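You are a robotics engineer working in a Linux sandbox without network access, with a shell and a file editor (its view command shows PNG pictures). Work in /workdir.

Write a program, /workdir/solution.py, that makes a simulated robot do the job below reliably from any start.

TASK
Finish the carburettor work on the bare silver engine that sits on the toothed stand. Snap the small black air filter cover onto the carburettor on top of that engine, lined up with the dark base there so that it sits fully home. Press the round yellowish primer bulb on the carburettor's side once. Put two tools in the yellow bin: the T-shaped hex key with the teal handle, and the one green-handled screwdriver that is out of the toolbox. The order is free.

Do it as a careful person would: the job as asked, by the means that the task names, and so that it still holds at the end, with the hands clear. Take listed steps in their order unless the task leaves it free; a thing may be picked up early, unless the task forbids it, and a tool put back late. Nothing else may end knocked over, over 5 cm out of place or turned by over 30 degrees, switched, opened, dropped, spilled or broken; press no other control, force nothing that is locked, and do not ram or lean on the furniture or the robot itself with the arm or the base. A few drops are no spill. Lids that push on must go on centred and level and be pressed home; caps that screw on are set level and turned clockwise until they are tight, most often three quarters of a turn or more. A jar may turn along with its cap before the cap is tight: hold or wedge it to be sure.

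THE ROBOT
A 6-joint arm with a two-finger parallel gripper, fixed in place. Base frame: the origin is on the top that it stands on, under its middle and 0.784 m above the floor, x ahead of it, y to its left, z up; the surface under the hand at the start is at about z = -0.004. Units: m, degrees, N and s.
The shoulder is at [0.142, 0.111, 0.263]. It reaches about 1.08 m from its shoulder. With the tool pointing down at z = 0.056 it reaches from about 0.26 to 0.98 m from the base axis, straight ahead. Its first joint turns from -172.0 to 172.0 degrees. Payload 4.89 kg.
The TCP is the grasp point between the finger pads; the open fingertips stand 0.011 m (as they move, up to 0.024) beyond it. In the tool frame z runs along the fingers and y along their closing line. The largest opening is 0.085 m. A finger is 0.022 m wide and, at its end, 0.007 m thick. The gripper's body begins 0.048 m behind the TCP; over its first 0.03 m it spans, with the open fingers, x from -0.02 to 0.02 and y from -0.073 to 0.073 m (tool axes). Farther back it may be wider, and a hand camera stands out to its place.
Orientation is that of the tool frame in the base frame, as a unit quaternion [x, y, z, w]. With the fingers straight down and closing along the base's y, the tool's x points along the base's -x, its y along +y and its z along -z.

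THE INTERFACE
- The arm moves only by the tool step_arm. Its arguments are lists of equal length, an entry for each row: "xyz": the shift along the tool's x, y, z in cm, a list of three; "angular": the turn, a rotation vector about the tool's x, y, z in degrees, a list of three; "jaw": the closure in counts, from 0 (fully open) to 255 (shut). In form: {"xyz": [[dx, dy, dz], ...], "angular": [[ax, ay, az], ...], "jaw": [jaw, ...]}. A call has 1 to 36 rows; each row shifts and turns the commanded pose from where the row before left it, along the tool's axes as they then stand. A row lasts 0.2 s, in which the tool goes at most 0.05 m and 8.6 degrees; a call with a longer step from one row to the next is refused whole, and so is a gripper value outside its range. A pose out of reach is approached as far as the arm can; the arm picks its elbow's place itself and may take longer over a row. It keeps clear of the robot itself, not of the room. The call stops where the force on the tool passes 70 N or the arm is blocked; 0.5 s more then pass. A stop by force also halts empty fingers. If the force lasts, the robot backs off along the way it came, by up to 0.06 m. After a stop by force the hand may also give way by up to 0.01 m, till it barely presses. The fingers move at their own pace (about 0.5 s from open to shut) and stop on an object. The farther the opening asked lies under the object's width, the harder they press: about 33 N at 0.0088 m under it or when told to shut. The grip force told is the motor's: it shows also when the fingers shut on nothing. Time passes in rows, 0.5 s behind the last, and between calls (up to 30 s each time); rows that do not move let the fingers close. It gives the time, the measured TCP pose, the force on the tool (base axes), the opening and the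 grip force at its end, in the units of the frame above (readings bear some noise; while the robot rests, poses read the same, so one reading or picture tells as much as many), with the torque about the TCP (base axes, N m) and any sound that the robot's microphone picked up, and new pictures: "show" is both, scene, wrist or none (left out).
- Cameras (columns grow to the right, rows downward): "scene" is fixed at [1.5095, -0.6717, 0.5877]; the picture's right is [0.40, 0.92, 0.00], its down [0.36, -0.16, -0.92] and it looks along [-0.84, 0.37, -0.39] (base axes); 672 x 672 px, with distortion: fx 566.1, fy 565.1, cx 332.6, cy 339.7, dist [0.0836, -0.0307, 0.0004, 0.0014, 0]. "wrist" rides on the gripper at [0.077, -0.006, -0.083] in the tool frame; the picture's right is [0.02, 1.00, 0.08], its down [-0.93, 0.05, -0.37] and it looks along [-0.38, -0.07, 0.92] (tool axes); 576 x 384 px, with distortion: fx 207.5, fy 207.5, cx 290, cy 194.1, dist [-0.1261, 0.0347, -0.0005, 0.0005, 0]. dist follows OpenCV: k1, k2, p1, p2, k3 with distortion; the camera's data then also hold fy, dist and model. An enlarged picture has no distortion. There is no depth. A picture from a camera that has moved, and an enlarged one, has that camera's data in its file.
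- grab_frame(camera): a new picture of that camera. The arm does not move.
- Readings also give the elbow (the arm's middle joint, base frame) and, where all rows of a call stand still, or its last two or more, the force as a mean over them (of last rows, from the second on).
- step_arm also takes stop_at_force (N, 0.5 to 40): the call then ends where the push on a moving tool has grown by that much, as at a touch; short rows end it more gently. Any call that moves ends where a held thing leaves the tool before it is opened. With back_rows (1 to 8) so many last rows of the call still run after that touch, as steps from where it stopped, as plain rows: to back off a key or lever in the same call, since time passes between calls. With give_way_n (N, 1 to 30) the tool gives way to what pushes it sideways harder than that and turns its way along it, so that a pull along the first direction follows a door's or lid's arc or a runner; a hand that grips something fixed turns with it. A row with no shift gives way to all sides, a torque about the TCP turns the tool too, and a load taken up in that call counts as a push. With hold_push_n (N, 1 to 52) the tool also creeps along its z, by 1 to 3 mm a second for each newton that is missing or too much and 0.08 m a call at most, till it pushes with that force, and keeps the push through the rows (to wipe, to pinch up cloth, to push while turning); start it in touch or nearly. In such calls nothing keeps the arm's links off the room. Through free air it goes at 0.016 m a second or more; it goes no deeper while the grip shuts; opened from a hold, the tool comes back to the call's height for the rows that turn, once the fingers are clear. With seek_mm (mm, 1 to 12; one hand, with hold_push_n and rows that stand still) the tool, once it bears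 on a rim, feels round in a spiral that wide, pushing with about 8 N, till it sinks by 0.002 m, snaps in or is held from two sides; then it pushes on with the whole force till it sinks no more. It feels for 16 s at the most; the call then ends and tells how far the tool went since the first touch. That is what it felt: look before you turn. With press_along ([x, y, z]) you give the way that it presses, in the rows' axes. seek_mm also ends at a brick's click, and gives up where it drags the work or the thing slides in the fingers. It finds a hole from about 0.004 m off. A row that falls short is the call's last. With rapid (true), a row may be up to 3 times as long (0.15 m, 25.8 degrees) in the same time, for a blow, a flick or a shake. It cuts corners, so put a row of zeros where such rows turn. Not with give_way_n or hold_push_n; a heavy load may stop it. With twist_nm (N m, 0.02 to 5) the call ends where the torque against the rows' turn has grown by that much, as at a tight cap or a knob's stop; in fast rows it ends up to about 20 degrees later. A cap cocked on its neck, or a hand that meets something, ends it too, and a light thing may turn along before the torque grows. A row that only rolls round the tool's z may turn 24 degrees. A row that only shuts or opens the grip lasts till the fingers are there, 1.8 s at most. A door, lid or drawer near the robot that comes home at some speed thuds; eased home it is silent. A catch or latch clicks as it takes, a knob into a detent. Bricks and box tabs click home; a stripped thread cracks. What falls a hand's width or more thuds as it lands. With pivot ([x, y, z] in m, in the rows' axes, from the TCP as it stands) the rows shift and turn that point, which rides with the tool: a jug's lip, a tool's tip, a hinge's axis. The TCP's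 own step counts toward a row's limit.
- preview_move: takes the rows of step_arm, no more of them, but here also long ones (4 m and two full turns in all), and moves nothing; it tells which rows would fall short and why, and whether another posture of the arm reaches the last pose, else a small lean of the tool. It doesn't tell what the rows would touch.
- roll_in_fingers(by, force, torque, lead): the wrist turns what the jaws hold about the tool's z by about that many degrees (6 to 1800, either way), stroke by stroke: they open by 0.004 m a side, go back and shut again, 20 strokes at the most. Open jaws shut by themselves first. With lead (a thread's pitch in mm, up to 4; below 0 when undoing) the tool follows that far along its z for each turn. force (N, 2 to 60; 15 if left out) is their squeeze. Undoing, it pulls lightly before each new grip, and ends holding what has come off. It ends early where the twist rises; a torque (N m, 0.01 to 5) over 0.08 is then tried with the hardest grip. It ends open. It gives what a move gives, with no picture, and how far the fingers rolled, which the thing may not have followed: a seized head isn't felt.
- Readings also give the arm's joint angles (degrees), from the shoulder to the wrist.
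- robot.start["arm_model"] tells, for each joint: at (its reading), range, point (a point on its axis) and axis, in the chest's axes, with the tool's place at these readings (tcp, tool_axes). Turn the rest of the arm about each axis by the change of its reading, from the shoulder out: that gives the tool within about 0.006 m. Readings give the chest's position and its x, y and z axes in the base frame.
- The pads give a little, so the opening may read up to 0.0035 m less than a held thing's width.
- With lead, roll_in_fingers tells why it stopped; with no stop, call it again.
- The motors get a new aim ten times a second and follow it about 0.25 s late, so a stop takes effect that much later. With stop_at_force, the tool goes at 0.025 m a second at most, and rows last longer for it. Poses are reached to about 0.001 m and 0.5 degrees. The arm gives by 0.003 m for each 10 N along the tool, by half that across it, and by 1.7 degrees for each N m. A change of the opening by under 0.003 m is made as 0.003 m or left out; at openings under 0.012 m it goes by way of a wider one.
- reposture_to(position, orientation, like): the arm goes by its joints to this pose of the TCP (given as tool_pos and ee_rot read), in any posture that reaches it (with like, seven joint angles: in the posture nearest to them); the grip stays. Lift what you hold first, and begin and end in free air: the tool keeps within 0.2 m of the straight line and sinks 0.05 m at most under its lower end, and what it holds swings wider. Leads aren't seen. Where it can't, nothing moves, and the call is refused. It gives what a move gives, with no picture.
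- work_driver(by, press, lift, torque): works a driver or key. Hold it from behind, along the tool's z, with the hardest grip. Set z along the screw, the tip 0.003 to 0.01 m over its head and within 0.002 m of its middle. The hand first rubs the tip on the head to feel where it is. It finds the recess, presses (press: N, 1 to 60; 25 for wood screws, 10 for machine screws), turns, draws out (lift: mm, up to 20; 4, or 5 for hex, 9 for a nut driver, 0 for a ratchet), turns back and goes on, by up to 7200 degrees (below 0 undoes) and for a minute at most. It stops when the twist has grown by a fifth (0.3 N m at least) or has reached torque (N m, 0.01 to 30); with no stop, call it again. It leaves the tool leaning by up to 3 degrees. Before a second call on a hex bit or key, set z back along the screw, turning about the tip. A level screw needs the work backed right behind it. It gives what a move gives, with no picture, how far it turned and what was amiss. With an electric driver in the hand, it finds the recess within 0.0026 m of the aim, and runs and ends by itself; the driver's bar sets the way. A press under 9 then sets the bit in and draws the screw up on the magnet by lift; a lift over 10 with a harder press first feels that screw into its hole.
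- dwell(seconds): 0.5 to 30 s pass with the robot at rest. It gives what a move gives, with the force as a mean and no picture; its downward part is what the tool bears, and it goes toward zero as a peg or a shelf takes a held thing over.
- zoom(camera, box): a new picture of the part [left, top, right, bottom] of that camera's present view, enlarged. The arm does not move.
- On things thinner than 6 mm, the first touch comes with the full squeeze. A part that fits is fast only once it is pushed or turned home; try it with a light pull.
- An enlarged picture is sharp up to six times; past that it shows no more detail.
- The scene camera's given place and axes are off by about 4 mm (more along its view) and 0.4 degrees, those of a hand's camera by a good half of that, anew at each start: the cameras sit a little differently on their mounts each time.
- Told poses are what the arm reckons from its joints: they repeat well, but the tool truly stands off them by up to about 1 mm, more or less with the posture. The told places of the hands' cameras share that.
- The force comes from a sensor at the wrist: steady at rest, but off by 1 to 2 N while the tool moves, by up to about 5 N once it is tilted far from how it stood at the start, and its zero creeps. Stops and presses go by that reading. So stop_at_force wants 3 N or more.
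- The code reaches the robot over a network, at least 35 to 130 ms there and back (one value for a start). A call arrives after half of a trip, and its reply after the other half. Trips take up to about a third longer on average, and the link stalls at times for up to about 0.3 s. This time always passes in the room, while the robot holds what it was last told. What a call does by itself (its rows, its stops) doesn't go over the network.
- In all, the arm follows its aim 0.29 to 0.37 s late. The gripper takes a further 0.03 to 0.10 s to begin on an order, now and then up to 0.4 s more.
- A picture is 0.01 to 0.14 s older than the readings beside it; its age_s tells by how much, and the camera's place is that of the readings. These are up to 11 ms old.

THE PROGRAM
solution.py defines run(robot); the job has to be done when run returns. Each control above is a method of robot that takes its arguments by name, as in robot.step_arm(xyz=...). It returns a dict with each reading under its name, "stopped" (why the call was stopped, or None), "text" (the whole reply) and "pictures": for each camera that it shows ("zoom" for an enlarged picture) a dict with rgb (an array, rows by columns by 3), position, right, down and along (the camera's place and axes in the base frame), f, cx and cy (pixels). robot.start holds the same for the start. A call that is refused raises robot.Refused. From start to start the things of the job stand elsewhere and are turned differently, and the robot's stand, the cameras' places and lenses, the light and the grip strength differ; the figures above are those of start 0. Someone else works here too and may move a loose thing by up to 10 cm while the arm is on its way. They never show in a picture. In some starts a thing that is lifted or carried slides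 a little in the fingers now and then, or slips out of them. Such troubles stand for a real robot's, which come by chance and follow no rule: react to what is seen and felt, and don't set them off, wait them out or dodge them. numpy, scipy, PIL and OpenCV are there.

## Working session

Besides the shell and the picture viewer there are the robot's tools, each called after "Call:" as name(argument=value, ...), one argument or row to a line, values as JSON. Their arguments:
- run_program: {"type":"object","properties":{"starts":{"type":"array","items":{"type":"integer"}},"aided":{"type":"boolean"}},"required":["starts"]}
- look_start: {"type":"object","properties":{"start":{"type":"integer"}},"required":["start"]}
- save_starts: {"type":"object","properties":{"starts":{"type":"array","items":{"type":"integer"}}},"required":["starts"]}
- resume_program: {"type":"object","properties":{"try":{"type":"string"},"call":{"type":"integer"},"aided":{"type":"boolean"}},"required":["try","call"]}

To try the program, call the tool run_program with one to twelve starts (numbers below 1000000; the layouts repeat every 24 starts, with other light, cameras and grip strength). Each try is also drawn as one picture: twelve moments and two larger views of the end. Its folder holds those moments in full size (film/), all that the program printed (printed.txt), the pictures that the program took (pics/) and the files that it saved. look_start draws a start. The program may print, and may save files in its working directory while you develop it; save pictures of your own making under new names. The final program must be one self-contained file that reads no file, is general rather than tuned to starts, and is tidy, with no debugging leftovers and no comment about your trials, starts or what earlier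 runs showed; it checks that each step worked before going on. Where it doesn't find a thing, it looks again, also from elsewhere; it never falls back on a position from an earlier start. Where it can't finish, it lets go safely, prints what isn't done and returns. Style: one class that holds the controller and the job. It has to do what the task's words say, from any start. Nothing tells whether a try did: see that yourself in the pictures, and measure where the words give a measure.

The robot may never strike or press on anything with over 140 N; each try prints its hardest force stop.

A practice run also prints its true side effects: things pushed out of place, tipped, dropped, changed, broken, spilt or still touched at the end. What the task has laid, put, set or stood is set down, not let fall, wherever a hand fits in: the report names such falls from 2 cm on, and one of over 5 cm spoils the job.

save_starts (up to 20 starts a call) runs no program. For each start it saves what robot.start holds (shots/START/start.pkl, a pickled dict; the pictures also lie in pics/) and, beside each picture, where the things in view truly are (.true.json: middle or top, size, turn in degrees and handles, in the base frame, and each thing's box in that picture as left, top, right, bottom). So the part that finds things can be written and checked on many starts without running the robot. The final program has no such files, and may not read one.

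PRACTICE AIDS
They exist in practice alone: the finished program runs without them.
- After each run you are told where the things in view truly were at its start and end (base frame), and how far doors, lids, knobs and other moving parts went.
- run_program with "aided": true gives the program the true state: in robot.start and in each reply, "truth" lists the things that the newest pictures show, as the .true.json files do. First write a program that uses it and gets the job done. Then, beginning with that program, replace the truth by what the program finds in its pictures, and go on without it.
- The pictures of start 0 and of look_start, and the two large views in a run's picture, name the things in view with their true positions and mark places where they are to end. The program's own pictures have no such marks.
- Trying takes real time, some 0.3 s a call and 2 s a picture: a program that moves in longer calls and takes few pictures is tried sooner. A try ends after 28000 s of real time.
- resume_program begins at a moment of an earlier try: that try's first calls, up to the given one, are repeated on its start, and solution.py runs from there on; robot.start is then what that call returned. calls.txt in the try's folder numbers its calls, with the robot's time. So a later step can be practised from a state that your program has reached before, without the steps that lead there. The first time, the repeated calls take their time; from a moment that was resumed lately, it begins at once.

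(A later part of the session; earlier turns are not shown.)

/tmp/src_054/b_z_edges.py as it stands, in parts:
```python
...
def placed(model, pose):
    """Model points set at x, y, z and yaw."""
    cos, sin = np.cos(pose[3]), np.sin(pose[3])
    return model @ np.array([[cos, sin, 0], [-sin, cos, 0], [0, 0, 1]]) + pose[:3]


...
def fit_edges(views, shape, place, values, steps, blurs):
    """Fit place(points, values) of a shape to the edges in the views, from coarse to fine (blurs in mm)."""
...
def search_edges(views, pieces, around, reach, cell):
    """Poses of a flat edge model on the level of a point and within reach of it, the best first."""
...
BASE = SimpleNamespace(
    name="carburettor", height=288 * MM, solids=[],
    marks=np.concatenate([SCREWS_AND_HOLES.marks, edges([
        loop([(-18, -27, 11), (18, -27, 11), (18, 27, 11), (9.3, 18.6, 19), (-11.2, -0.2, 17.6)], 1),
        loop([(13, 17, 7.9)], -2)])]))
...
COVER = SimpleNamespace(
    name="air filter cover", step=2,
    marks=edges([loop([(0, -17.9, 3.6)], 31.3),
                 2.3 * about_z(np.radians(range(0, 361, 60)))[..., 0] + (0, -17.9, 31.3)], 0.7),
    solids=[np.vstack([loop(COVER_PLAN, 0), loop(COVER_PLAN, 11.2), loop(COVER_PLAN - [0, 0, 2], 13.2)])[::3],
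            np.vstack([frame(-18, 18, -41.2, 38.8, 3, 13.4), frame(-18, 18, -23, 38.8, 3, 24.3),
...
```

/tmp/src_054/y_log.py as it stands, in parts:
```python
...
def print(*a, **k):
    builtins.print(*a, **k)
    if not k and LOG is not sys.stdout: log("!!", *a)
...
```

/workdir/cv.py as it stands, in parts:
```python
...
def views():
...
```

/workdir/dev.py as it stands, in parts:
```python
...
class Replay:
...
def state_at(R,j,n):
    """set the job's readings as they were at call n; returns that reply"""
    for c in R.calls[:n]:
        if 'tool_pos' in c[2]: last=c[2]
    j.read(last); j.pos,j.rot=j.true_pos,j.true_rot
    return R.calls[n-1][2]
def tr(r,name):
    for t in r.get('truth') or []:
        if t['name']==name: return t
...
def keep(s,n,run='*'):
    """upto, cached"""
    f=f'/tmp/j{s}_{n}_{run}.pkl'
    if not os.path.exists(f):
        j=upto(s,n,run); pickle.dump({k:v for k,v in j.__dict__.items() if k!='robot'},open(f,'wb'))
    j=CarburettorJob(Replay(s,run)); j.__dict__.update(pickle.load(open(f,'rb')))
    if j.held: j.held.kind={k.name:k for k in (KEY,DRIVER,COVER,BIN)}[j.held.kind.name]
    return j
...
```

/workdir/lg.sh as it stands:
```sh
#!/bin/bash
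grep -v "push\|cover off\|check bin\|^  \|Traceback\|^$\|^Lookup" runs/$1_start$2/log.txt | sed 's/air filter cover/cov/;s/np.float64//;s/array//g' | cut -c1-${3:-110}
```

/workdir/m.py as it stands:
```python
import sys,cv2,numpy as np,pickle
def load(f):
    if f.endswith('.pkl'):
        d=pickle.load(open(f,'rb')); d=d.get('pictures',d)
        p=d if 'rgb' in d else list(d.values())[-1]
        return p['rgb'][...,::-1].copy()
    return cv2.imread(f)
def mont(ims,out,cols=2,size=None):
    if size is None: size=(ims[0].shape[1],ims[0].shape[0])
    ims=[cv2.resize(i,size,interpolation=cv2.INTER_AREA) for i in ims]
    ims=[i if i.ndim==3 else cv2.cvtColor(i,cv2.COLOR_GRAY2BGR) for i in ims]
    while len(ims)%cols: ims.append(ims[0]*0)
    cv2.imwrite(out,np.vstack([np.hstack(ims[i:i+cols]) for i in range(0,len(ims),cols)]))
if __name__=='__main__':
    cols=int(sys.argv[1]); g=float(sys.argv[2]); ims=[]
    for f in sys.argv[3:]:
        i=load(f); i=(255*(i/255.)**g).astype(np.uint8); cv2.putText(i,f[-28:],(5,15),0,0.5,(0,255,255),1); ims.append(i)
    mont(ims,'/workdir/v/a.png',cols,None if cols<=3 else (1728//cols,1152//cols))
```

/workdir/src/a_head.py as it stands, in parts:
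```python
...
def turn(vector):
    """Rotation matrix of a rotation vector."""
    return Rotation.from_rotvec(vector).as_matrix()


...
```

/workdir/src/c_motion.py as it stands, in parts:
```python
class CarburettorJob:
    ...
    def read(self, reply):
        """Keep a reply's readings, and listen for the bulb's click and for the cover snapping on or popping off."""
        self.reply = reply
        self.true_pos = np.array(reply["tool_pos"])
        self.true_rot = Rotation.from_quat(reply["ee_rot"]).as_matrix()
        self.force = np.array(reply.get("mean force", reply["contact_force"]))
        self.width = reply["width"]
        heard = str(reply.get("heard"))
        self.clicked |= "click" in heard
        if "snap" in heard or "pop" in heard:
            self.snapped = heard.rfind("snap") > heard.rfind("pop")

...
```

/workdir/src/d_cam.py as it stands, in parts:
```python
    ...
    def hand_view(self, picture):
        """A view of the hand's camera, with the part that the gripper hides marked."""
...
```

```bash
cd /workdir && python chk.py 061 | cut -c1-200 | grep -v "box must"; ./lg.sh 061 330 190 | grep -v "box must" | tail -n +8 | head -60; grep -m1 -B14 "Refused" runs/061_start330/log.txt | cut -c1-160; echo; ./lg.sh 061 1343 150 | grep -i "bin\|astray"
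```

```text
061_start330 255 {'key': [18, -9, 13], 'drv': [-4, 28, 12]} 49:click | F7 ['178:stopped in row 31: the held ']
      [62] !! Trying again: no way to slide the hex key.
      [178] !! Trying again: the air filter cover slipped out of the fingers.
      [235] !! Trying again: stopped on the way: the arm fell short.
      [277] !! Not done: snapping the air filter cover on.
061_start335 241 {'key': [19, -15, 14], 'drv': [-5, -49, 13]} 41:click 237:snap | F20 
061_start1002 179 {'key': [-17, -26, 13], 'drv': [6, 16, 12]} 42:click 174:snap | F23 
061_start1042 202 {'key': [-14, 32, 13], 'drv': [-44, -35, 12]} 50:click 198:snap | F53 
061_start1045 185 {'key': [-37, -13, 13], 'drv': [23, -41, 12]} 50:click 180:snap | F27 
061_start1055 263 {'key': [15, -10, 14], 'drv': [-10, -49, 13]} 40:click 259:snap | F27 
      [72] !! Trying again: the yellow bin seems to have been moved.
      [177] !! Trying again: the yellow bin seems to have been moved.
061_start1146 215 {'key': [19, -7, 13], 'drv': [-9, 33, 12]} 57:click 213:snap | F25 
061_start1247 264 {'key': [19, -28, 12], 'drv': [4, -52, 13]} 57:click 260:snap | F20 
061_start1319 270 {'key': [10, 9, 11], 'drv': [8, 21, 14]} 42:click 266:snap | F27 ['130:stopped in row 16: the force']
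061_start1343 286 {'key': [-16, -27, 11], 'drv': [-8, -35, 15]} 39:click 282:snap | F22 
      [76] !! Trying again: the fingers missed the yellow bin.
[51] no route [-84.3417  30.5994  20.7645   8.5798   8.4213  45.8525] [-124.8591  141.6606  132.5855    8.7595    7.4171   75.7098] -inf
[51] no route [-84.3417  30.5994  20.7645   8.5798   8.4213  45.8525] [-126.976   142.0047  132.6035    8.4811    7.7344 -166.4016] -inf
[51] cramped route [-84.3417  30.5994  20.7645   8.5798   8.4213  45.8525] [-95.7529 129.6534 129.9804   8.8079  -7.3594 -76.3205] -0.0029
[51] cramped route [-84.3417  30.5994  20.7645   8.5798   8.4213  45.8525] [-95.7529 129.6534 129.9804   8.8079  -7.3594 -76.3205] -0.0029
[56] bin [ 0.0997 -0.3274 -0.007   1.4428] [0.1446 0.2378 0.1224] 1.4416
[56] plan hex key 0.6464 ((0.12566370614359174), ([-0.0297,  0.    ,  0.0265]), ([ 0.1045, -0.    , -0.9945]))
[56] cramped route [-93.1193 136.3902 132.7852   8.4624  -7.7549 -73.6939] [ -98.8948   29.5812   45.5153   22.697     3.265  -158.2393] -0.0187
[56] cramped route [-93.1193 136.3902 132.7852   8.4624  -7.7549 -73.6939] [ -98.8948   29.5812   45.5153   22.697     3.265  -158.2393] -0.0187
[62] hex key [ 0.0335 -1.108  -0.007   4.3995] 0.9534
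[62] plan hex key inf None
[62] !! Trying again: no way to slide the hex key.
[64] plan hex key 0.6464 ((0.12566370614359174), ([-0.0297,  0.    ,  0.0265]), ([ 0.1045, -0.    , -0.9945]))
[69] hex key [ 0.0322 -1.1074 -0.007   4.4083] 0.996
[69] plan hex key inf None
[69] shift hex key 24 ((1.24), ([-0.0417,  0.2364,  0.    ]))
[86] dragged [ 0.0012 -0.001   0.0002] [-0.87 -1.67  3.87]
[93] hex key [-0.0164 -0.8679 -0.007   4.231 ] 1.1374
[93] plan hex key 0.6464 ((0.12566370614359174), ([-0.0297,  0.    ,  0.0265]), ([ 0.1045, -0.    , -0.9945]))
[96] hex key [-0.0168 -0.8661 -0.007   4.2375] 1.1205
[104] gripped hex key 0.0044 [-0.29  0.16  0.14] 32.2 [ 0.0004 -0.0005 -0.0004]
[105] berth [ 0.0005 -0.037   0.0295] 60.0 [-0.0831  0.0634 -0.9945]
[116] put down hex key [ 0.0003  0.0005 -0.0003] [-0.01  0.85  5.58]
[124] bin [ 0.1025 -0.3282 -0.007   1.4414] [0.1452 0.2379 0.1229] 1.4108
[125] hex key [ 0.1125 -0.3127 -0.004   2.4917] 1.4262
[125] plan screwdriver 1.0605 ((0.6283185307179585), ([-0.0285, -0.    ,  0.028 ]), ([-0.5  ,  0.   , -0.866]))
[130] screwdriver [ 0.1438 -0.7299 -0.007   3.736 ] 1.1522
[130] plan screwdriver 1.0687 ((0.636553307860957), ([-0.0285, -0.    ,  0.028 ]), ([-0.5  ,  0.   , -0.866]))
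[132] screwdriver [ 0.1434 -0.7296 -0.007   3.7409] 1.0855
[140] gripped screwdriver 0.0189 [ 0.2  -1.51  0.28] 35.9 [0.0003 0.0003 0.0002]
[141] berth [0.0103 0.0558 0.0308] 55.0688 [-0.4758  0.201  -0.8563]
[149] put down screwdriver [ 0.0011 -0.0001  0.0007] [-0.2   1.57  6.18]
[152] no route [-94.9067  90.9517 139.8027 -10.5545 -29.4205 -52.4093] [-121.8427  138.5463  132.1733    8.9256    7.2158 -161.2788] -inf
[152] no route [-94.9067  90.9517 139.8027 -10.5545 -29.4205 -52.4093] [-119.8807  138.1739  132.118     9.1657    6.9073   80.6737] -inf
[157] bin [ 0.1024 -0.3281 -0.007   1.443 ] [0.1452 0.2379 0.1227] 1.4194
[158] screwdriver [ 0.0718 -0.3304 -0.0039 -0.6321] 1.2244
[160] base [ 0.3504 -0.8034  0.2811  4.0197] 1.3956
[165] cov [ 0.5068 -0.6752 -0.007   4.5659] 1.2456 0.8056
[165] plan cov 0.4796 ((0.4795607530418637), ([-0.    ,  0.0092,  0.0204]), ([ 0.    , -0.1045, -0.9945]))
[168] cov [ 0.5073 -0.6755 -0.007   4.5651] 1.0168 0.891
[176] gripped cov 0.0624 [-0.81 -0.26  3.53] 35.3 [ 0.     -0.0008  0.0005]
[178] !! Trying again: the cov slipped out of the fingers.
[183] base [ 0.3418 -0.807   0.2859  4.4114] 0.5371
[184] cov [ 0.364  -0.7791  0.2831  0.976 ] [0.446  0.4245]
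[189] base [ 0.3496 -0.8044  0.2799  4.0761] 0.5919
[189] cramped route [ -74.6826   53.1478   46.8234    7.87     -8.3556 -115.2584] [-116.1792  143.5171  131.8429   12.2377  -19.5282  -98.2929] -0.0088
[189] cramped route [ -74.6826   53.1478   46.8234    7.87     -8.3556 -115.2584] [-116.1792  143.5171  131.8429   12.2377  -19.5282  -98.2929] -0.0088
[194] base [-0.0522 -0.2495  0.2505  3.0735] 0.4112
[195] cramped route [-113.625   134.6066  129.1312   11.3379  -20.05    -95.6356] [-102.3247   98.1999   92.6114   -0.        0.      -17.3247] -0.0142
[195] cramped route [-113.625   134.6066  129.1312   11.3379  -20.05    -95.6356] [-102.3247   98.1999   92.6114   -0.        0.      -17.3247] -0.0142
[208] base [ 0.0278 -0.1152  0.2822  3.273 ] 0.2137
[222] base [ 0.3492 -0.8042  0.2802  4.0848] 0.619
[227] base [ 0.0508 -0.0158  0.2969  4.7342] 0.3057
[227] cramped route [  -0.9577  120.3465  113.0434  -34.2421  -32.5641 -150.6752] [-121.9031  139.8103  126.8584   12.5046  -19.3623  -64.0446] -0.0074
[227] cramped route [  -0.9577  120.3465  113.0434  -34.2421  -32.5641 -150.6752] [-121.9031  139.8103  126.8584   12.5046  -19.3623  -64.0446] -0.0074
[232] base [-0.0614 -0.2241  0.305   0.1665] 0.3852
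[233] cramped route [-126.9212  134.7313  124.1502   14.1664  -18.2041  -69.2021] [-136.8983  144.1086  116.976    16.3142  -16.3209  100.7467] -0.0139
[233] cramped route [-126.9212  134.7313  124.1502   14.1664  -18.2041  -69.2021] [-136.8983  144.1086  116.976    16.3142  -16.3209  100.7467] -0.0139
[235] !! Trying again: stopped on the way: the arm fell short.
[236] no route [-133.205   139.1282  107.9934   14.8449  -16.9374  104.7576] [-82.6378  36.0296  24.9424   0.      -0.      97.3622] -inf
[236] no route [-133.205   139.1282  107.9934   14.8449  -16.9374  104.7576] [-80.4396  44.8209  41.05     0.      -0.     159.5604] -inf
  File "solution.py", line 964, in locate
    return self.locate_base(spot, reach)
           ~~~~~~~~~~~~~~~~^^^^^^^^^^^^^
  File "solution.py", line 993, in locate_base
    view = self.close_up(spot, 0.05 + reach / 2)
  File "solution.py", line 793, in close_up
    return self.hand_view(self.robot.zoom(camera="wrist", box=box.astype(int).ravel().tolist())["pictures"]["zoom"])
                          ~~~~~~~~~~~~~~~^^^^^^^^^^^^^^^^^^^^^^^^^^^^^^^^^^^^^^^^^^^^^^^^^^^^^^
  File "solution.py", line 1652, in call
    r = getattr(s.robot, name)(**kw)
           ~~~~~~~~~~~~^^

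[46] bin [ 0.6481 -0.8332 -0.0011  1.5541] [0.1374 0.2376 0.136 ] 1.4455
[65] bin [ 0.6479 -0.8331 -0.0011  1.5533] [0.1375 0.2376 0.1361] 1.443
[65] shift yellow bin 12 ((1.0), ([-0.1532,  0.1286,  0.    ]))
[75] gripped yellow bin 0.0 [ 0.35 -0.53 -0.67] 28.9 [-0.0004  0.0005 -0.0005]
[76] !! Trying again: the fingers missed the yellow bin.
[83] bin [ 0.6889 -0.8686 -0.0011  1.5501] [0.138  0.2376 0.1362] 1.1741
[83] shift yellow bin 12 ((1.69), ([-0.1543,  0.1839,  0.    ]))
[93] gripped yellow bin 0.0029 [-0.21  0.43 -0.08] 30.7 [ 0.0003 -0.0008  0.0006]
[104] bin [ 0.5336 -0.6846 -0.0011  1.5607] [0.138  0.2382 0.1362] 1.3543
[136] bin [ 0.5335 -0.6827 -0.0011  1.5581] [0.138  0.2379 0.1363] 1.439
[175] bin [ 0.5343 -0.6865 -0.0011  1.5569] [0.138  0.2377 0.1361] 1.4194
[180] bin [ 0.5338 -0.6864 -0.0011  1.5571] [0.138  0.2377 0.1361] 1.4133
[180] astray [-0.1551  0.1822  0.      0.0069]
[180] shift yellow bin 12 ((1.05), ([ 0.1556, -0.1816, -0.    ]))
[190] gripped yellow bin 0.0029 [ 2.16  0.55 -0.52] 30.0 [ 0.0001 -0.0007 -0.0006]
[201] bin [ 0.6874 -0.8681 -0.0011  1.5588] [0.1374 0.2387 0.1361] 1.1855
[201] astray [-0.0015  0.0006  0.      0.0086]
```

```bash
cd /workdir && cat trk.py; python trk.py 1343 0 286 bin | awk '{k=$0; sub(/^[0-9]+/,"",k)} {print}' | cut -c1-150 | awk 'NR%3==1' | head -40
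```

```text
from dev import *
import sys
s=int(sys.argv[1]); R=Replay(s); a,b=(int(x) for x in sys.argv[2:4]); j=CarburettorJob(R)
N=dict(carb='carburettor',key='four millimetre tee hex key',drv='short green screwdriver',bin='parts bin',cov='air filter cover',eng='bare engine')
last={}
for i,(n,k,r) in enumerate(R.calls):
    if 'tool_pos' in r: j.read(r)
    if a<=i+1<=b and n!='step_arm':
        for q in sys.argv[4:]:
            t=tr(r,N.get(q,q))
            if t and last.get(q)!=(t['centre'],t.get('yaw')):
                last[q]=(t['centre'],t.get('yaw')); d=(np.array(t['centre'])-j.true_pos)@j.true_rot
                print(i+1,q,t['centre'],t.get('yaw'),t.get('tilt'),t.get('foot_top_z'),*(('in hand',(d*1000).round(1),j.width) if np.linalg.norm(d)<0.08 else ()))
2 bin [0.647, -0.835, 0.066] 89.0 0 [-0.002, 0.133]
173 bin [0.535, -0.685, 0.066] 89.0 0 [-0.002, 0.133]
```

```bash
cd /workdir && python trk.py 330 160 277 cov carb; grep "check bin" runs/061_start1343/log.txt runs/061_start1055/log.txt; ./lg.sh 061 330 190 | grep -v "box must" | tail -n 12; cat > /tmp/t.py <<'EOF'
exec(open('dev.py').read())
R=Replay(330,'061')
for n in (177,178,179,233,234,235,236): print(n,R.calls[n-1][0],R.calls[n-1][2]['text'][:420].replace('\n',' | '))
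ims=[c[2]['pictures'][k]['rgb'][...,::-1].copy() for n in (183,184,189,222) for c in [R.calls[n-1]] for k in c[2].get('pictures',{})]
ims=[(255*(i/255.)**0.6).astype(np.uint8) for i in ims]
R=Replay(1343,'061')
for n in range(65,77): r=R.calls[n-1][2]; print(n,R.calls[n-1][0],r.get('tool_pos'),r.get('contact_force'),r.get('stopped'),(tr(r,'parts bin') or {}).get('centre'))
ims+=[c[2]['pictures'][k]['rgb'][...,::-1].copy() for c in R.calls[64:75] for k in c[2].get('pictures',{})]
mont(ims,'v/a.png',3,(576,450))
EOF
python /tmp/t.py
```

```text
160 cov [0.507, -0.675, 0.006] -99.0 0 [-0.008, 0.019]
160 carb [0.351, -0.81, 0.262] -130.0 0 [0.243, 0.28]
183 cov [0.361, -0.781, 0.286] 61.0 22 [0.258, 0.313] in hand [29.3  9.  60.2] 0.0852
runs/061_start1343/log.txt:[67] check bin 254 0.8819 0.9291
runs/061_start1343/log.txt:[85] check bin 258 1.0 1.0
runs/061_start1343/log.txt:[122] check bin 92 1.0 1.0
runs/061_start1343/log.txt:[155] check bin 90 0.9778 1.0
runs/061_start1343/log.txt:[182] check bin 257 0.93 1.0
runs/061_start1055/log.txt:[68] check bin 262 0.5115 0.5458
runs/061_start1055/log.txt:[80] check bin 262 0.4962 0.5191
runs/061_start1055/log.txt:[117] check bin 74 0.7838 1.0
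runs/061_start1055/log.txt:[153] check bin 112 1.0 1.0
runs/061_start1055/log.txt:[173] check bin 267 0.5169 0.5431
runs/061_start1055/log.txt:[184] check bin 262 0.4466 0.4695
[273] no route [-132.8856  122.4663   70.7486   14.7734  -17.0143  104.9765] [-89.5526  43.1728  45.1337   7.8395  21.6041  51.9454] -inf
[273] no route [-132.8856  122.4663   70.7486   14.7734  -17.0143  104.9765] [-85.1287  57.0247  76.3136  33.4572   8.4058  57.4019] -inf
[273] no route [-132.8856  122.4663   70.7486   14.7734  -17.0143  104.9765] [-79.7925  33.3169  20.599    5.5715  10.0294 -59.3032] -inf
[273] no route [-132.8856  122.4663   70.7486   14.7734  -17.0143  104.9765] [ -64.8039   50.0724   77.3539   29.3574  -36.9308 -134.8019] -inf
[273] no route [-132.8856  122.4663   70.7486   14.7734  -17.0143  104.9765] [-76.2779  45.3791  46.9512  16.5309 -16.1013  61.3679] -inf
[275] no route [-132.8856  122.4663   70.7486   14.7734  -17.0143  104.9765] [-88.2149  28.9443  14.3274   4.031   10.7356  52.164 ] -inf
[275] no route [-132.8856  122.4663   70.7486   14.7734  -17.0143  104.9765] [-97.0265  50.7852  73.6046  11.6308  44.6582  87.7642] -inf
[275] no route [-132.8856  122.4663   70.7486   14.7734  -17.0143  104.9765] [-74.2059  55.0071  67.3348  15.9457 -16.6807 163.4415] -inf
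[275] no route [-132.8856  122.4663   70.7486   14.7734  -17.0143  104.9765] [-83.6436  43.1712  41.3025  10.0989  20.6818 -61.7963] -inf
[275] no route [-132.8856  122.4663   70.7486   14.7734  -17.0143  104.9765] [-84.0241  60.794   99.6179  44.9853   9.9232 160.0933] -inf
[275] no route [-132.8856  122.4663   70.7486   14.7734  -17.0143  104.9765] [-77.7803  55.8031  73.3077  34.1388   4.3142 -56.4551] -inf
[277] !! Not done: snapping the cov on.
177 step_arm clock: 436.3 | tool_pos: [0.5161, -0.6771, 0.083] | ee_rot: [0.996, -0.074, -0.051, -0.003] | contact_force: [-0.1, 0.0, 0.4] | wrist_torque: [0.0, -0.02, -0.01] | width: 0.0624 | gripper_force: 36.0 | joint angles: [-64.0, 58.6, 0.0, 54.7, 110.0, 94.9, 124.6] | elbow: [0.225, -0.323, 0.4851] | joints allow a turn about the tool's z of: [50.0, -300.0] | chest position: [0.0, 0.0, 0.2631] | chest axes: [[1.0, 0.0, 0.0], [0.0, 1.0, 0.0], [0
178 step_arm clock: 443.0 | tool_pos: [0.3429, -0.7978, 0.336] | ee_rot: [0.341, 0.939, -0.018, 0.048] | contact_force: [-0.1, -0.5, 0.3] | mean force: [0.13, -0.64, 0.59] | wrist_torque: [0.06, 0.02, 0.03] | width: 0.0 | gripper_force: 28.2 | joint angles: [-80.7, 49.6, 0.0, 36.0, 90.1, 86.1, -40.7] | elbow: [0.1191, -0.3181, 0.539] | joints allow a turn about the tool's z of: [210.0, -130.0] | chest position: [0.0, 0.0, 0.2631] | chest axes: [[1.0, 0.
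179 step_arm clock: 444.1 | tool_pos: [0.3429, -0.7975, 0.3653] | ee_rot: [0.341, 0.939, -0.018, 0.048] | contact_force: [-0.1, -0.7, 0.2] | wrist_torque: [0.1, 0.02, 0.01] | width: 0.0 | gripper_force: 28.8 | joint angles: [-80.7, 50.4, 0.0, 30.2, 85.1, 86.2, -40.6] | elbow: [0.1201, -0.3221, 0.534] | joints allow a turn about the tool's z of: [210.0, -130.0] | chest position: [0.0, 0.0, 0.2631] | chest axes: [[1.0, 0.0, 0.0], [0.0, 1.0, 0.0], [0.0, 
233 grab_frame taken
234 step_arm clock: 537.9 | tool_pos: [0.2887, -0.1944, 0.5299] | ee_rot: [0.023, 0.997, -0.064, -0.048] | contact_force: [-0.6, 0.1, 0.8] | wrist_torque: [0.01, -0.09, 0.02] | width: 0.0852 | gripper_force: 0.0 | joint angles: [-59.4, -28.3, 0.0, 99.6, 74.7, 98.6, -57.0] | elbow: [-0.0369, 0.1772, 0.637] | joints allow a turn about the tool's z of: [230.0, -110.0] | chest position: [0.0, 0.0, 0.2631] | chest axes: [[1.0, 0.0, 0.0], [0.0, 1.0, 0.0], [
235 step_arm clock: 545.4 | tool_pos: [-0.0102, -0.1675, 0.5158] | ee_rot: [0.849, -0.492, -0.173, 0.088] | contact_force: [0.0, 1.0, 1.9] | wrist_torque: [-0.14, -0.14, 0.02] | width: 0.0852 | gripper_force: 0.1 | joint angles: [-133.2, -51.3, 0.0, 113.1, 76.7, 106.9, 104.7] | elbow: [0.2917, 0.2371, 0.5291] | out of reach, approached as far as the arm can: row 34 (row 34: the arm would meet the robot's body; short by 0.007 m and 0.0 degrees) | joi
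236 step_arm clock: 546.5 | tool_pos: [-0.0096, -0.167, 0.5457] | ee_rot: [0.849, -0.491, -0.173, 0.089] | contact_force: [-0.2, 1.3, 0.9] | wrist_torque: [-0.19, -0.12, 0.02] | width: 0.0852 | gripper_force: 0.2 | joint angles: [-133.2, -49.2, 0.0, 108.0, 73.7, 106.9, 104.7] | elbow: [0.2849, 0.2299, 0.5407] | joints allow a turn about the tool's z of: [0.0, -120.0] | chest position: [0.0, 0.0, 0.2631] | chest axes: [[1.0, 0.0, 0.0], [0.0, 1.0, 0.0],
65 grab_frame None None None [0.647, -0.835, 0.066]
66 step_arm [0.6044, -0.7667, 0.2042] [0.7, -0.2, -0.7] None [0.647, -0.835, 0.066]
67 grab_frame None None None [0.647, -0.835, 0.066]
68 step_arm [0.6044, -0.7667, 0.2042] [0.7, -0.3, -1.0] None [0.647, -0.835, 0.066]
69 step_arm [0.6047, -0.7668, 0.1349] [0.3, -0.5, -0.2] None [0.689, -0.87, 0.066]
70 step_arm [0.6047, -0.7668, 0.1349] [0.2, -0.5, -0.6] None [0.689, -0.87, 0.066]
71 step_arm [0.6046, -0.7668, 0.1349] [0.3, -0.6, -0.5] None [0.689, -0.87, 0.066]
72 step_arm [0.6047, -0.7668, 0.1349] [0.3, -0.6, -0.4] None [0.689, -0.87, 0.066]
73 step_arm [0.6037, -0.7661, 0.1341] [0.5, -0.5, -0.6] None [0.689, -0.87, 0.066]
74 step_arm [0.6037, -0.7661, 0.1341] [0.4, -0.4, -0.5] None [0.689, -0.87, 0.066]
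75 step_arm [0.6037, -0.7661, 0.1341] [0.4, -0.5, -0.6] None [0.689, -0.87, 0.066]
76 step_arm [0.6037, -0.7661, 0.134] [0.3, -0.2, -0.5] None [0.689, -0.87, 0.066]
```

View /workdir/v/a.png

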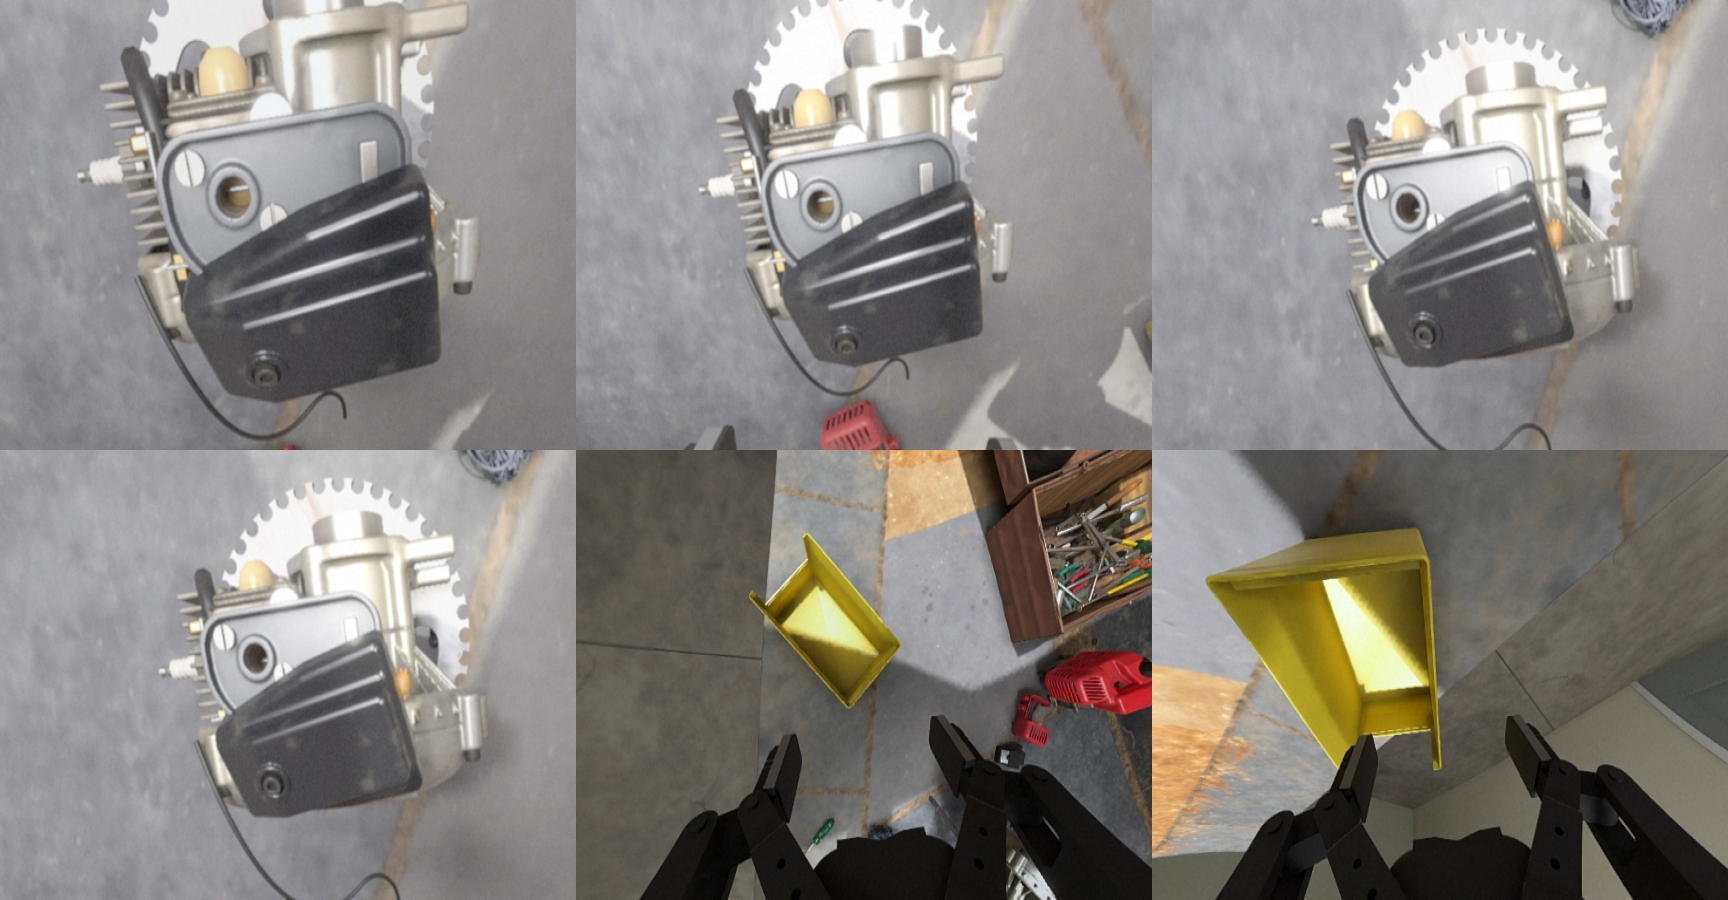

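```bash
cd /workdir && sed -n 1,184p src/b_z_edges.py
```

```text
# ---------------------------------------------------------------- edge models

def loop(discs, z):
    """The closed outline round some discs (x, y, radius) at a height."""
    discs = np.array(discs, float)
    ways = about_z(np.linspace(0, 2 * np.pi, 97))[:, :2, 0]
    outer = discs[np.argmax(ways @ discs[:, :2].T + discs[:, 2], axis=1)]
    return np.c_[outer[:, :2] + outer[:, 2:] * ways, np.full(len(ways), z)]


def frame(left, right, near, far, radius, z):
    """A rectangle with rounded corners."""
    return loop([(x, y, radius) for x in (left + radius, right - radius) for y in (near + radius, far - radius)], z)


def edges(lines, step=2.0):
    """Polylines in millimetres as short pieces (start, end) in metres."""
    runs = [along_line(line, step) * MM for line in lines]
    return np.concatenate([np.stack([run[:-1], run[1:]], 1) for run in runs])


def placed(model, pose):
    """Model points set at x, y, z and yaw."""
    cos, sin = np.cos(pose[3]), np.sin(pose[3])
    return model @ np.array([[cos, sin, 0], [-sin, cos, 0], [0, 0, 1]]) + pose[:3]


def edge_field(rgb, grain):
    """Edges as vectors at twice their angle, evened out over strong and weak contrast."""
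    tone = cv2.GaussianBlur(np.log(rgb + np.float32(20)), (0, 0), grain)
    slope = (cv2.Sobel(tone, -1, 0, 1) - 1j * cv2.Sobel(tone, -1, 1, 0)) * grain / 8
    doubled = (slope * slope).mean(-1)
    power = abs(doubled)
    doubled /= np.sqrt((power + 1e-9) * (cv2.GaussianBlur(power, (0, 0), 4 * grain) + 0.012 ** 2))
    return np.dstack([doubled.real, doubled.imag]).astype(np.float32)


def edge_support(view, field, pieces):
    """For each piece, how well the picture shows an edge along it."""
    ends = project(view, pieces)
    angle = 2 * heading(ends[:, 1] - ends[:, 0])
    seen = sample(field, ends.mean(1)[None])[0]
    return seen[:, 0] * np.cos(angle) + seen[:, 1] * np.sin(angle)


def climb(merit, start, steps):
    """The nearby values with the greatest merit, and that merit."""
    simplex = np.vstack([np.zeros(len(start)), np.eye(len(start))])
    best = minimize(lambda v: -merit(start + v * steps), simplex[0], method="Nelder-Mead",
                    options=dict(initial_simplex=simplex, xatol=0.03, fatol=1e-3, adaptive=True))
    return start + best.x * steps, -best.fun


def visible_edges(shape, view, place):
    """A shape's marks and the outline of its convex solids, as the view shows them."""
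    seen = [project(view, place(solid * MM)).astype(np.float32) for solid in shape.solids]
    hulls = [cv2.convexHull(corners, returnPoints=False).ravel() for corners in seen]
    pieces = [shape.marks]
    for solid, hull in zip(shape.solids, hulls):
        outline = edges([solid[np.r_[hull, hull[0]]]], shape.step)
        middles = project(view, place(outline.mean(1))).tolist()
        depth = [[cv2.pointPolygonTest(corners[other], at, True) for at in middles]
                 for corners, other in zip(seen, hulls)]
        pieces.append(outline[np.max(depth, axis=0) < 0.6])
    pieces = np.concatenate(pieces)
    return pieces[sample(view.open, project(view, place(pieces.mean(1)))[None], cv2.INTER_NEAREST)[0] > 0]


def fit_edges(views, shape, place, values, steps, blurs):
    """Fit place(points, values) of a shape to the edges in the views, from coarse to fine (blurs in mm)."""
    def support(v):
        return np.hstack([edge_support(view, field, place(pieces, v)) for view, field, pieces in terms]).mean()

    merit = 0.0
    for blur in np.multiply(blurs, MM):
        terms = []
        for view in views:
            pieces = visible_edges(shape, view, lambda points: place(points, values))
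            if len(pieces) > 20:
                grain = blur * view.f / np.linalg.norm(place(pieces, values).mean((0, 1)) - view.pos)
                terms.append((view, edge_field(view.rgb, max(0.7, grain)), pieces))
        if not terms:
            return values, 0.0
        values, merit = climb(support, values, np.multiply(steps, blur))
    return values, merit


def fit_lying(view, shape, guess, blurs):
    """The pose of a shape on the level of a guess, and its merit."""
    values, merit = fit_edges([view], shape, lambda points, v: placed(points, np.insert(v, 2, guess[2])),
                              guess[[0, 1, 3]], [1, 1, 20], blurs)
    return np.insert(values, 2, guess[2]), merit


def search_edges(views, pieces, around, reach, cell):
    """Poses of a flat edge model on the level of a point and within reach of it, the best first."""
    size = int(np.linalg.norm(pieces[..., :2], axis=-1).max() / cell) + 2
    half = int(reach / cell) + size
    grid = around + cell * np.dstack([*np.mgrid[-half:half + 1, -half:half + 1][::-1], np.zeros([2 * half + 1] * 2)])
    field, weight = 0, 0.01
    for view in views:
        pixels = project(view, grid + pieces[..., 2].mean() * UP)
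        soft = cv2.GaussianBlur(view.rgb, (0, 0), 0.4 * cell * view.f / np.linalg.norm(around - view.pos))
        free = cv2.erode(sample(view.open, pixels, cv2.INTER_NEAREST), np.ones((7, 7)))[..., None]
        field, weight = field + edge_field(sample(soft, pixels), 0.9) * free, weight + free
    field = cv2.GaussianBlur(field / weight ** 0.75, (0, 0), 0.7).astype(np.float32)
    merit = yaws = np.full([2 * (half - size) + 1] * 2, -1.0)
    for yaw in np.radians(np.arange(0, 360, 3 if size > 30 else 6)):
        ends = placed(pieces, np.array([0, 0, 0, yaw]))
        column, row = np.round(ends.mean(1)[:, :2] / cell + size).astype(int).T
        angle = 2 * heading(ends[:, 1] - ends[:, 0])
        stencil = np.zeros((2 * size + 1, 2 * size + 1, 2), np.float32)
        np.add.at(stencil, (row, column), np.c_[np.cos(angle), np.sin(angle)] / len(pieces))
        match = cv2.matchTemplate(field, stencil, cv2.TM_CCORR)
        merit, yaws = np.maximum(merit, match), np.where(match > merit, yaw, yaws)
    peaks = np.argwhere((merit == ndimage.maximum_filter(merit, size)) & (merit > 0.1))
    peaks = sorted(map(tuple, peaks), key=lambda peak: -merit[peak])
    return [np.r_[grid[row + size, column + size], yaws[row, column]] for row, column in peaks[:8]]


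def patches(view, kind, table):
    """Patches of a thing's colour and about its size, as (misfit, pose on the bench)."""
    mask = (coloured(view.rgb, kind.colour) * view.open).astype(np.uint8)
    _, labels, stats, _ = cv2.connectedComponentsWithStats(cv2.morphologyEx(mask, cv2.MORPH_CLOSE, np.ones((3, 3))))
    for label in np.flatnonzero(stats[1:, cv2.CC_STAT_AREA] >= 20) + 1:
        points = on_level(view, np.argwhere(labels == label)[:, ::-1], table + kind.patch[2])[:, :2]
        spread, axes = np.linalg.eigh(np.cov(points.T))
        misfit = np.hypot(*(np.log(np.sqrt(12 * abs(spread[::-1]) + 1e-9) / kind.patch[:2]) * [1.5, 1]))
        if misfit < 0.9:
            yield misfit, np.r_[points.mean(0), table, heading(axes[:, 0])]


# ---------------------------------------------------------------- the things
# Each is drawn in its own frame, in millimetres.
#   marks, solids: the edges and convex bodies that a camera sees of it; plan: its edges as seen from straight above
#   colour, patch: the shades of its coloured part, and that part's length, width and height (m); handle: points on it
#   balls, walls: the room that it takes
#   grips: x, y, the tool's heading in degrees, the width between the fingers and a cost
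#   cant: by how many degrees the hand may lean along the closing line; top: where a fingertip can bear on it

def profile(half, z):
    """Both sides of an outline that is mirrored about the x axis."""
    return edges([[(x, side * y, z) for x, y in half] for side in (1, -1)])


def block(*values):
    """All combinations of the values, one in each row."""
    return np.stack(np.meshgrid(*values, indexing="ij"), -1).reshape(-1, len(values)).astype(float)


SCREWS_AND_HOLES = SimpleNamespace(solids=[], marks=edges([
    loop([(4.6, 4.9, 4.5)], 0.4), loop([(21.6, 28.9, 4.5)], 0.4), loop([(13, 17, 5.6)], -1.5),
    frame(-6.3, 4.6, -33.6, -27.6, 0.5, -1), frame(11.8, 21.5, -29.6, -24.6, 0.5, -1)]))
BASE = SimpleNamespace(
    name="carburettor", height=288 * MM, solids=[],
    marks=np.concatenate([SCREWS_AND_HOLES.marks, edges([
        loop([(-18, -27, 11), (18, -27, 11), (18, 27, 11), (9.3, 18.6, 19), (-11.2, -0.2, 17.6)], 1),
        loop([(13, 17, 7.9)], -2)])]))
ENGINE = MM * np.vstack([  # points on carburettor, wire, spark plug, engine and stand, in the frame of the base
    block(np.linspace(-30, 30, 7), np.linspace(-39, 39, 9), (2, -20)), block((-25, 42), range(-40, 41, 10), (-22, -42)),
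    along_line([(-18, 73, -48), (-70, 62, -51), (-107, 42, -65), (-123, 20, -88), (-117, -14, -117),
                (-144, -23, -125)], 8),
    along_line([(21, 70, -99), (21, 115, -99)], 8),
    *[along_line(frame(-62, 66, -86, 74, 4, z), 15) for z in range(-55, -150, -25)],
    *[along_line(loop([(20, 4, 88)], z), 15) for z in range(-150, -280, -25)]])
BULB_TIP = np.array([49.8, 16.8, -22]) * MM
BULB_STROKE = 6 * MM
SEAT = np.array([0, 0, 2 * MM, np.pi])  # the cover's pose on its base

COVER_PLAN = np.array([(side * x, y, 3) for x, y in [(28.5, 37.6), (26, 4), (17, -38.2)] for side in (1, -1)])
COVER = SimpleNamespace(
    name="air filter cover", step=2,
    marks=edges([loop([(0, -17.9, 3.6)], 31.3),
                 2.3 * about_z(np.radians(range(0, 361, 60)))[..., 0] + (0, -17.9, 31.3)], 0.7),
    solids=[np.vstack([loop(COVER_PLAN, 0), loop(COVER_PLAN, 11.2), loop(COVER_PLAN - [0, 0, 2], 13.2)])[::3],
            np.vstack([frame(-18, 18, -41.2, 38.8, 3, 13.4), frame(-18, 18, -23, 38.8, 3, 24.3),
                       frame(-16, 16, -23, 36.8, 1, 26.3)])[::3]],
    plan=edges([loop(COVER_PLAN, 10), loop([(0, -18.5, 7)], 25), *[[(x, -15, 22), (x, 36, 22)] for x in (-17, 17)]]),
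    balls=np.array([(side * x, y, 12, 12) for x, y in [(21, 31), (19, 16), (17, 1), (13, -15), (10, -31)]
                    for side in (1, -1)]),
    grips=[(0, 8, 90, 60, 0), (0, 1, 90, 59, 0.3), (0, -5, 90, 58, 0.8)], cant=0, top=(0, 4, 26))

UPTURNED_COVER = SimpleNamespace(solids=[], marks=edges([loop(COVER_PLAN - [0, 0, 1], 26.3), loop([(0, -17.9, 7)], 3)]))
```

```bash
cd /workdir && ls src x*.py; cat src/y_log.py | head -60; cat > /tmp/t.py <<'EOF'
exec(open('dev.py').read())
j=keep(330,179,'061'); R=Replay(330,'061')
base=j.poses[BASE.name]; V={}
for n in (160,183,184,189,222):
    r=state_at(R,j,n); V[n]=j.hand_view(r['pictures']['zoom'])
print(tr(r,'air filter cover'))
def place(points,v): return placed(points@turn([v[4],v[5],0]).T,v)
for ns in ([160],[183],[184],[189],[222],[184,222]):
    t=time.time(); views=[V[n] for n in ns]; fits=[]
    G=search_edges(views[:1],COVER.plan,base[:3],0.06,0.0014)[:4]
    for g in G:
        for tilt in ((0,0),(0.3,0),(-0.3,0),(0,0.3),(0,-0.3)):
            fits.append(fit_edges(views,COVER,place,np.r_[g,tilt],[1,1,2,20,60,60],[2,1.2,0.6]))
    print(ns,round(time.time()-t,1),np.round([f[1] for f in fits],2))
    v,m=max(fits,key=lambda f:f[1]); print('  ',place(np.array([0,0,0.0135]),v),np.degrees(v[3:]),m)
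EOF
python /tmp/t.py
```

```text
x1.py
x2.py
x3.py
x4.py

src:
a_head.py
b_vision.py
b_z_edges.py
c_motion.py
d_cam.py
e_handle.py
f_job.py
x_collect.py
y_log.py
z_main.py


np.set_printoptions(suppress=True, precision=4, linewidth=200)
import sys, builtins
LOG = sys.stdout if "mont" in globals() else open("log.txt", "w")
def print(*a, **k):
    builtins.print(*a, **k)
    if not k and LOG is not sys.stdout: log("!!", *a)
def log(*a):
    if len(a) == 1 and isinstance(a[0], str) and not a[0]: return
    print(f"[{Rec.n}]", *[np.round(x, 4) if isinstance(x, (float, np.floating, list)) and not (isinstance(x, list) and x and isinstance(x[0], str)) else x for x in a], file=LOG, flush=True)


class Rec:
    n = 0
    def __init__(s, robot):
        s.robot, s.start, s.Refused, s.calls = robot, robot.start, robot.Refused, []
    def __getattr__(s, name):
        def call(**kw):
            Rec.n += 1
            r = getattr(s.robot, name)(**kw)
            s.calls.append((name, kw, r))
            return r
        return call
    def save(s):
        import pickle
        pickle.dump(dict(start=s.start, calls=s.calls), open("rec.pkl", "wb"))


def recorded(main):
    def go(robot):
        r = Rec(robot)
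        try:
            main(r)
        finally:
            r.save()
    return go
{'name': 'air filter cover', 'centre': [0.361, -0.781, 0.286], 'size': [0.064, 0.082, 0.027], 'yaw': 61.0, 'tilt': 22, 'foot_top_z': [0.258, 0.313]}
[160] 1.2 [0.46 0.47 0.5  0.4  0.28]
   [ 0.3493 -0.8121  0.2942] [55.9259  1.8913 -6.2302] 0.5010810124040805
[183] 3.2 [1.08 1.4  1.36 0.71 0.89 0.35 0.29 0.36 0.36 0.34 0.46 0.42 0.33 0.4  0.49]
   [ 0.3611 -0.7813  0.2869] [59.0471  2.6237 18.651 ] 1.4019969117422069
[184] 4.1 [1.06 1.38 0.87 0.7  0.8  0.52 0.49 0.37 0.56 0.57 0.26 0.3  0.22 0.28 0.22 0.35 0.44 0.33 0.5  0.33]
   [ 0.3612 -0.7813  0.2868] [59.0239  2.8099 18.7397] 1.375609717094951
[189] 3.0 [1.17 1.35 1.11 1.35 1.   0.5  0.42 0.52 0.41 0.49 0.21 0.21 0.24 0.29 0.25]
   [ 0.3612 -0.782   0.2869] [60.0712  2.2378 16.3583] 1.3546848333398367
[222] 3.0 [1.16 1.35 1.1  1.35 1.13 0.48 0.49 0.44 0.42 0.47 0.22 0.21 0.25 0.24 0.24]
   [ 0.3612 -0.782   0.2871] [60.0956  2.6371 16.5618] 1.3490089168117394
[184, 222] 7.6 [1.32 1.32 1.31 0.79 0.89 0.37 0.3  0.32 0.29 0.31 0.18 0.2  0.17 0.24 0.22 0.26 0.3  0.26 0.31 0.31]
   [ 0.3611 -0.7815  0.2872] [59.4894  2.8436 18.5858] 1.3175067429941274
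```

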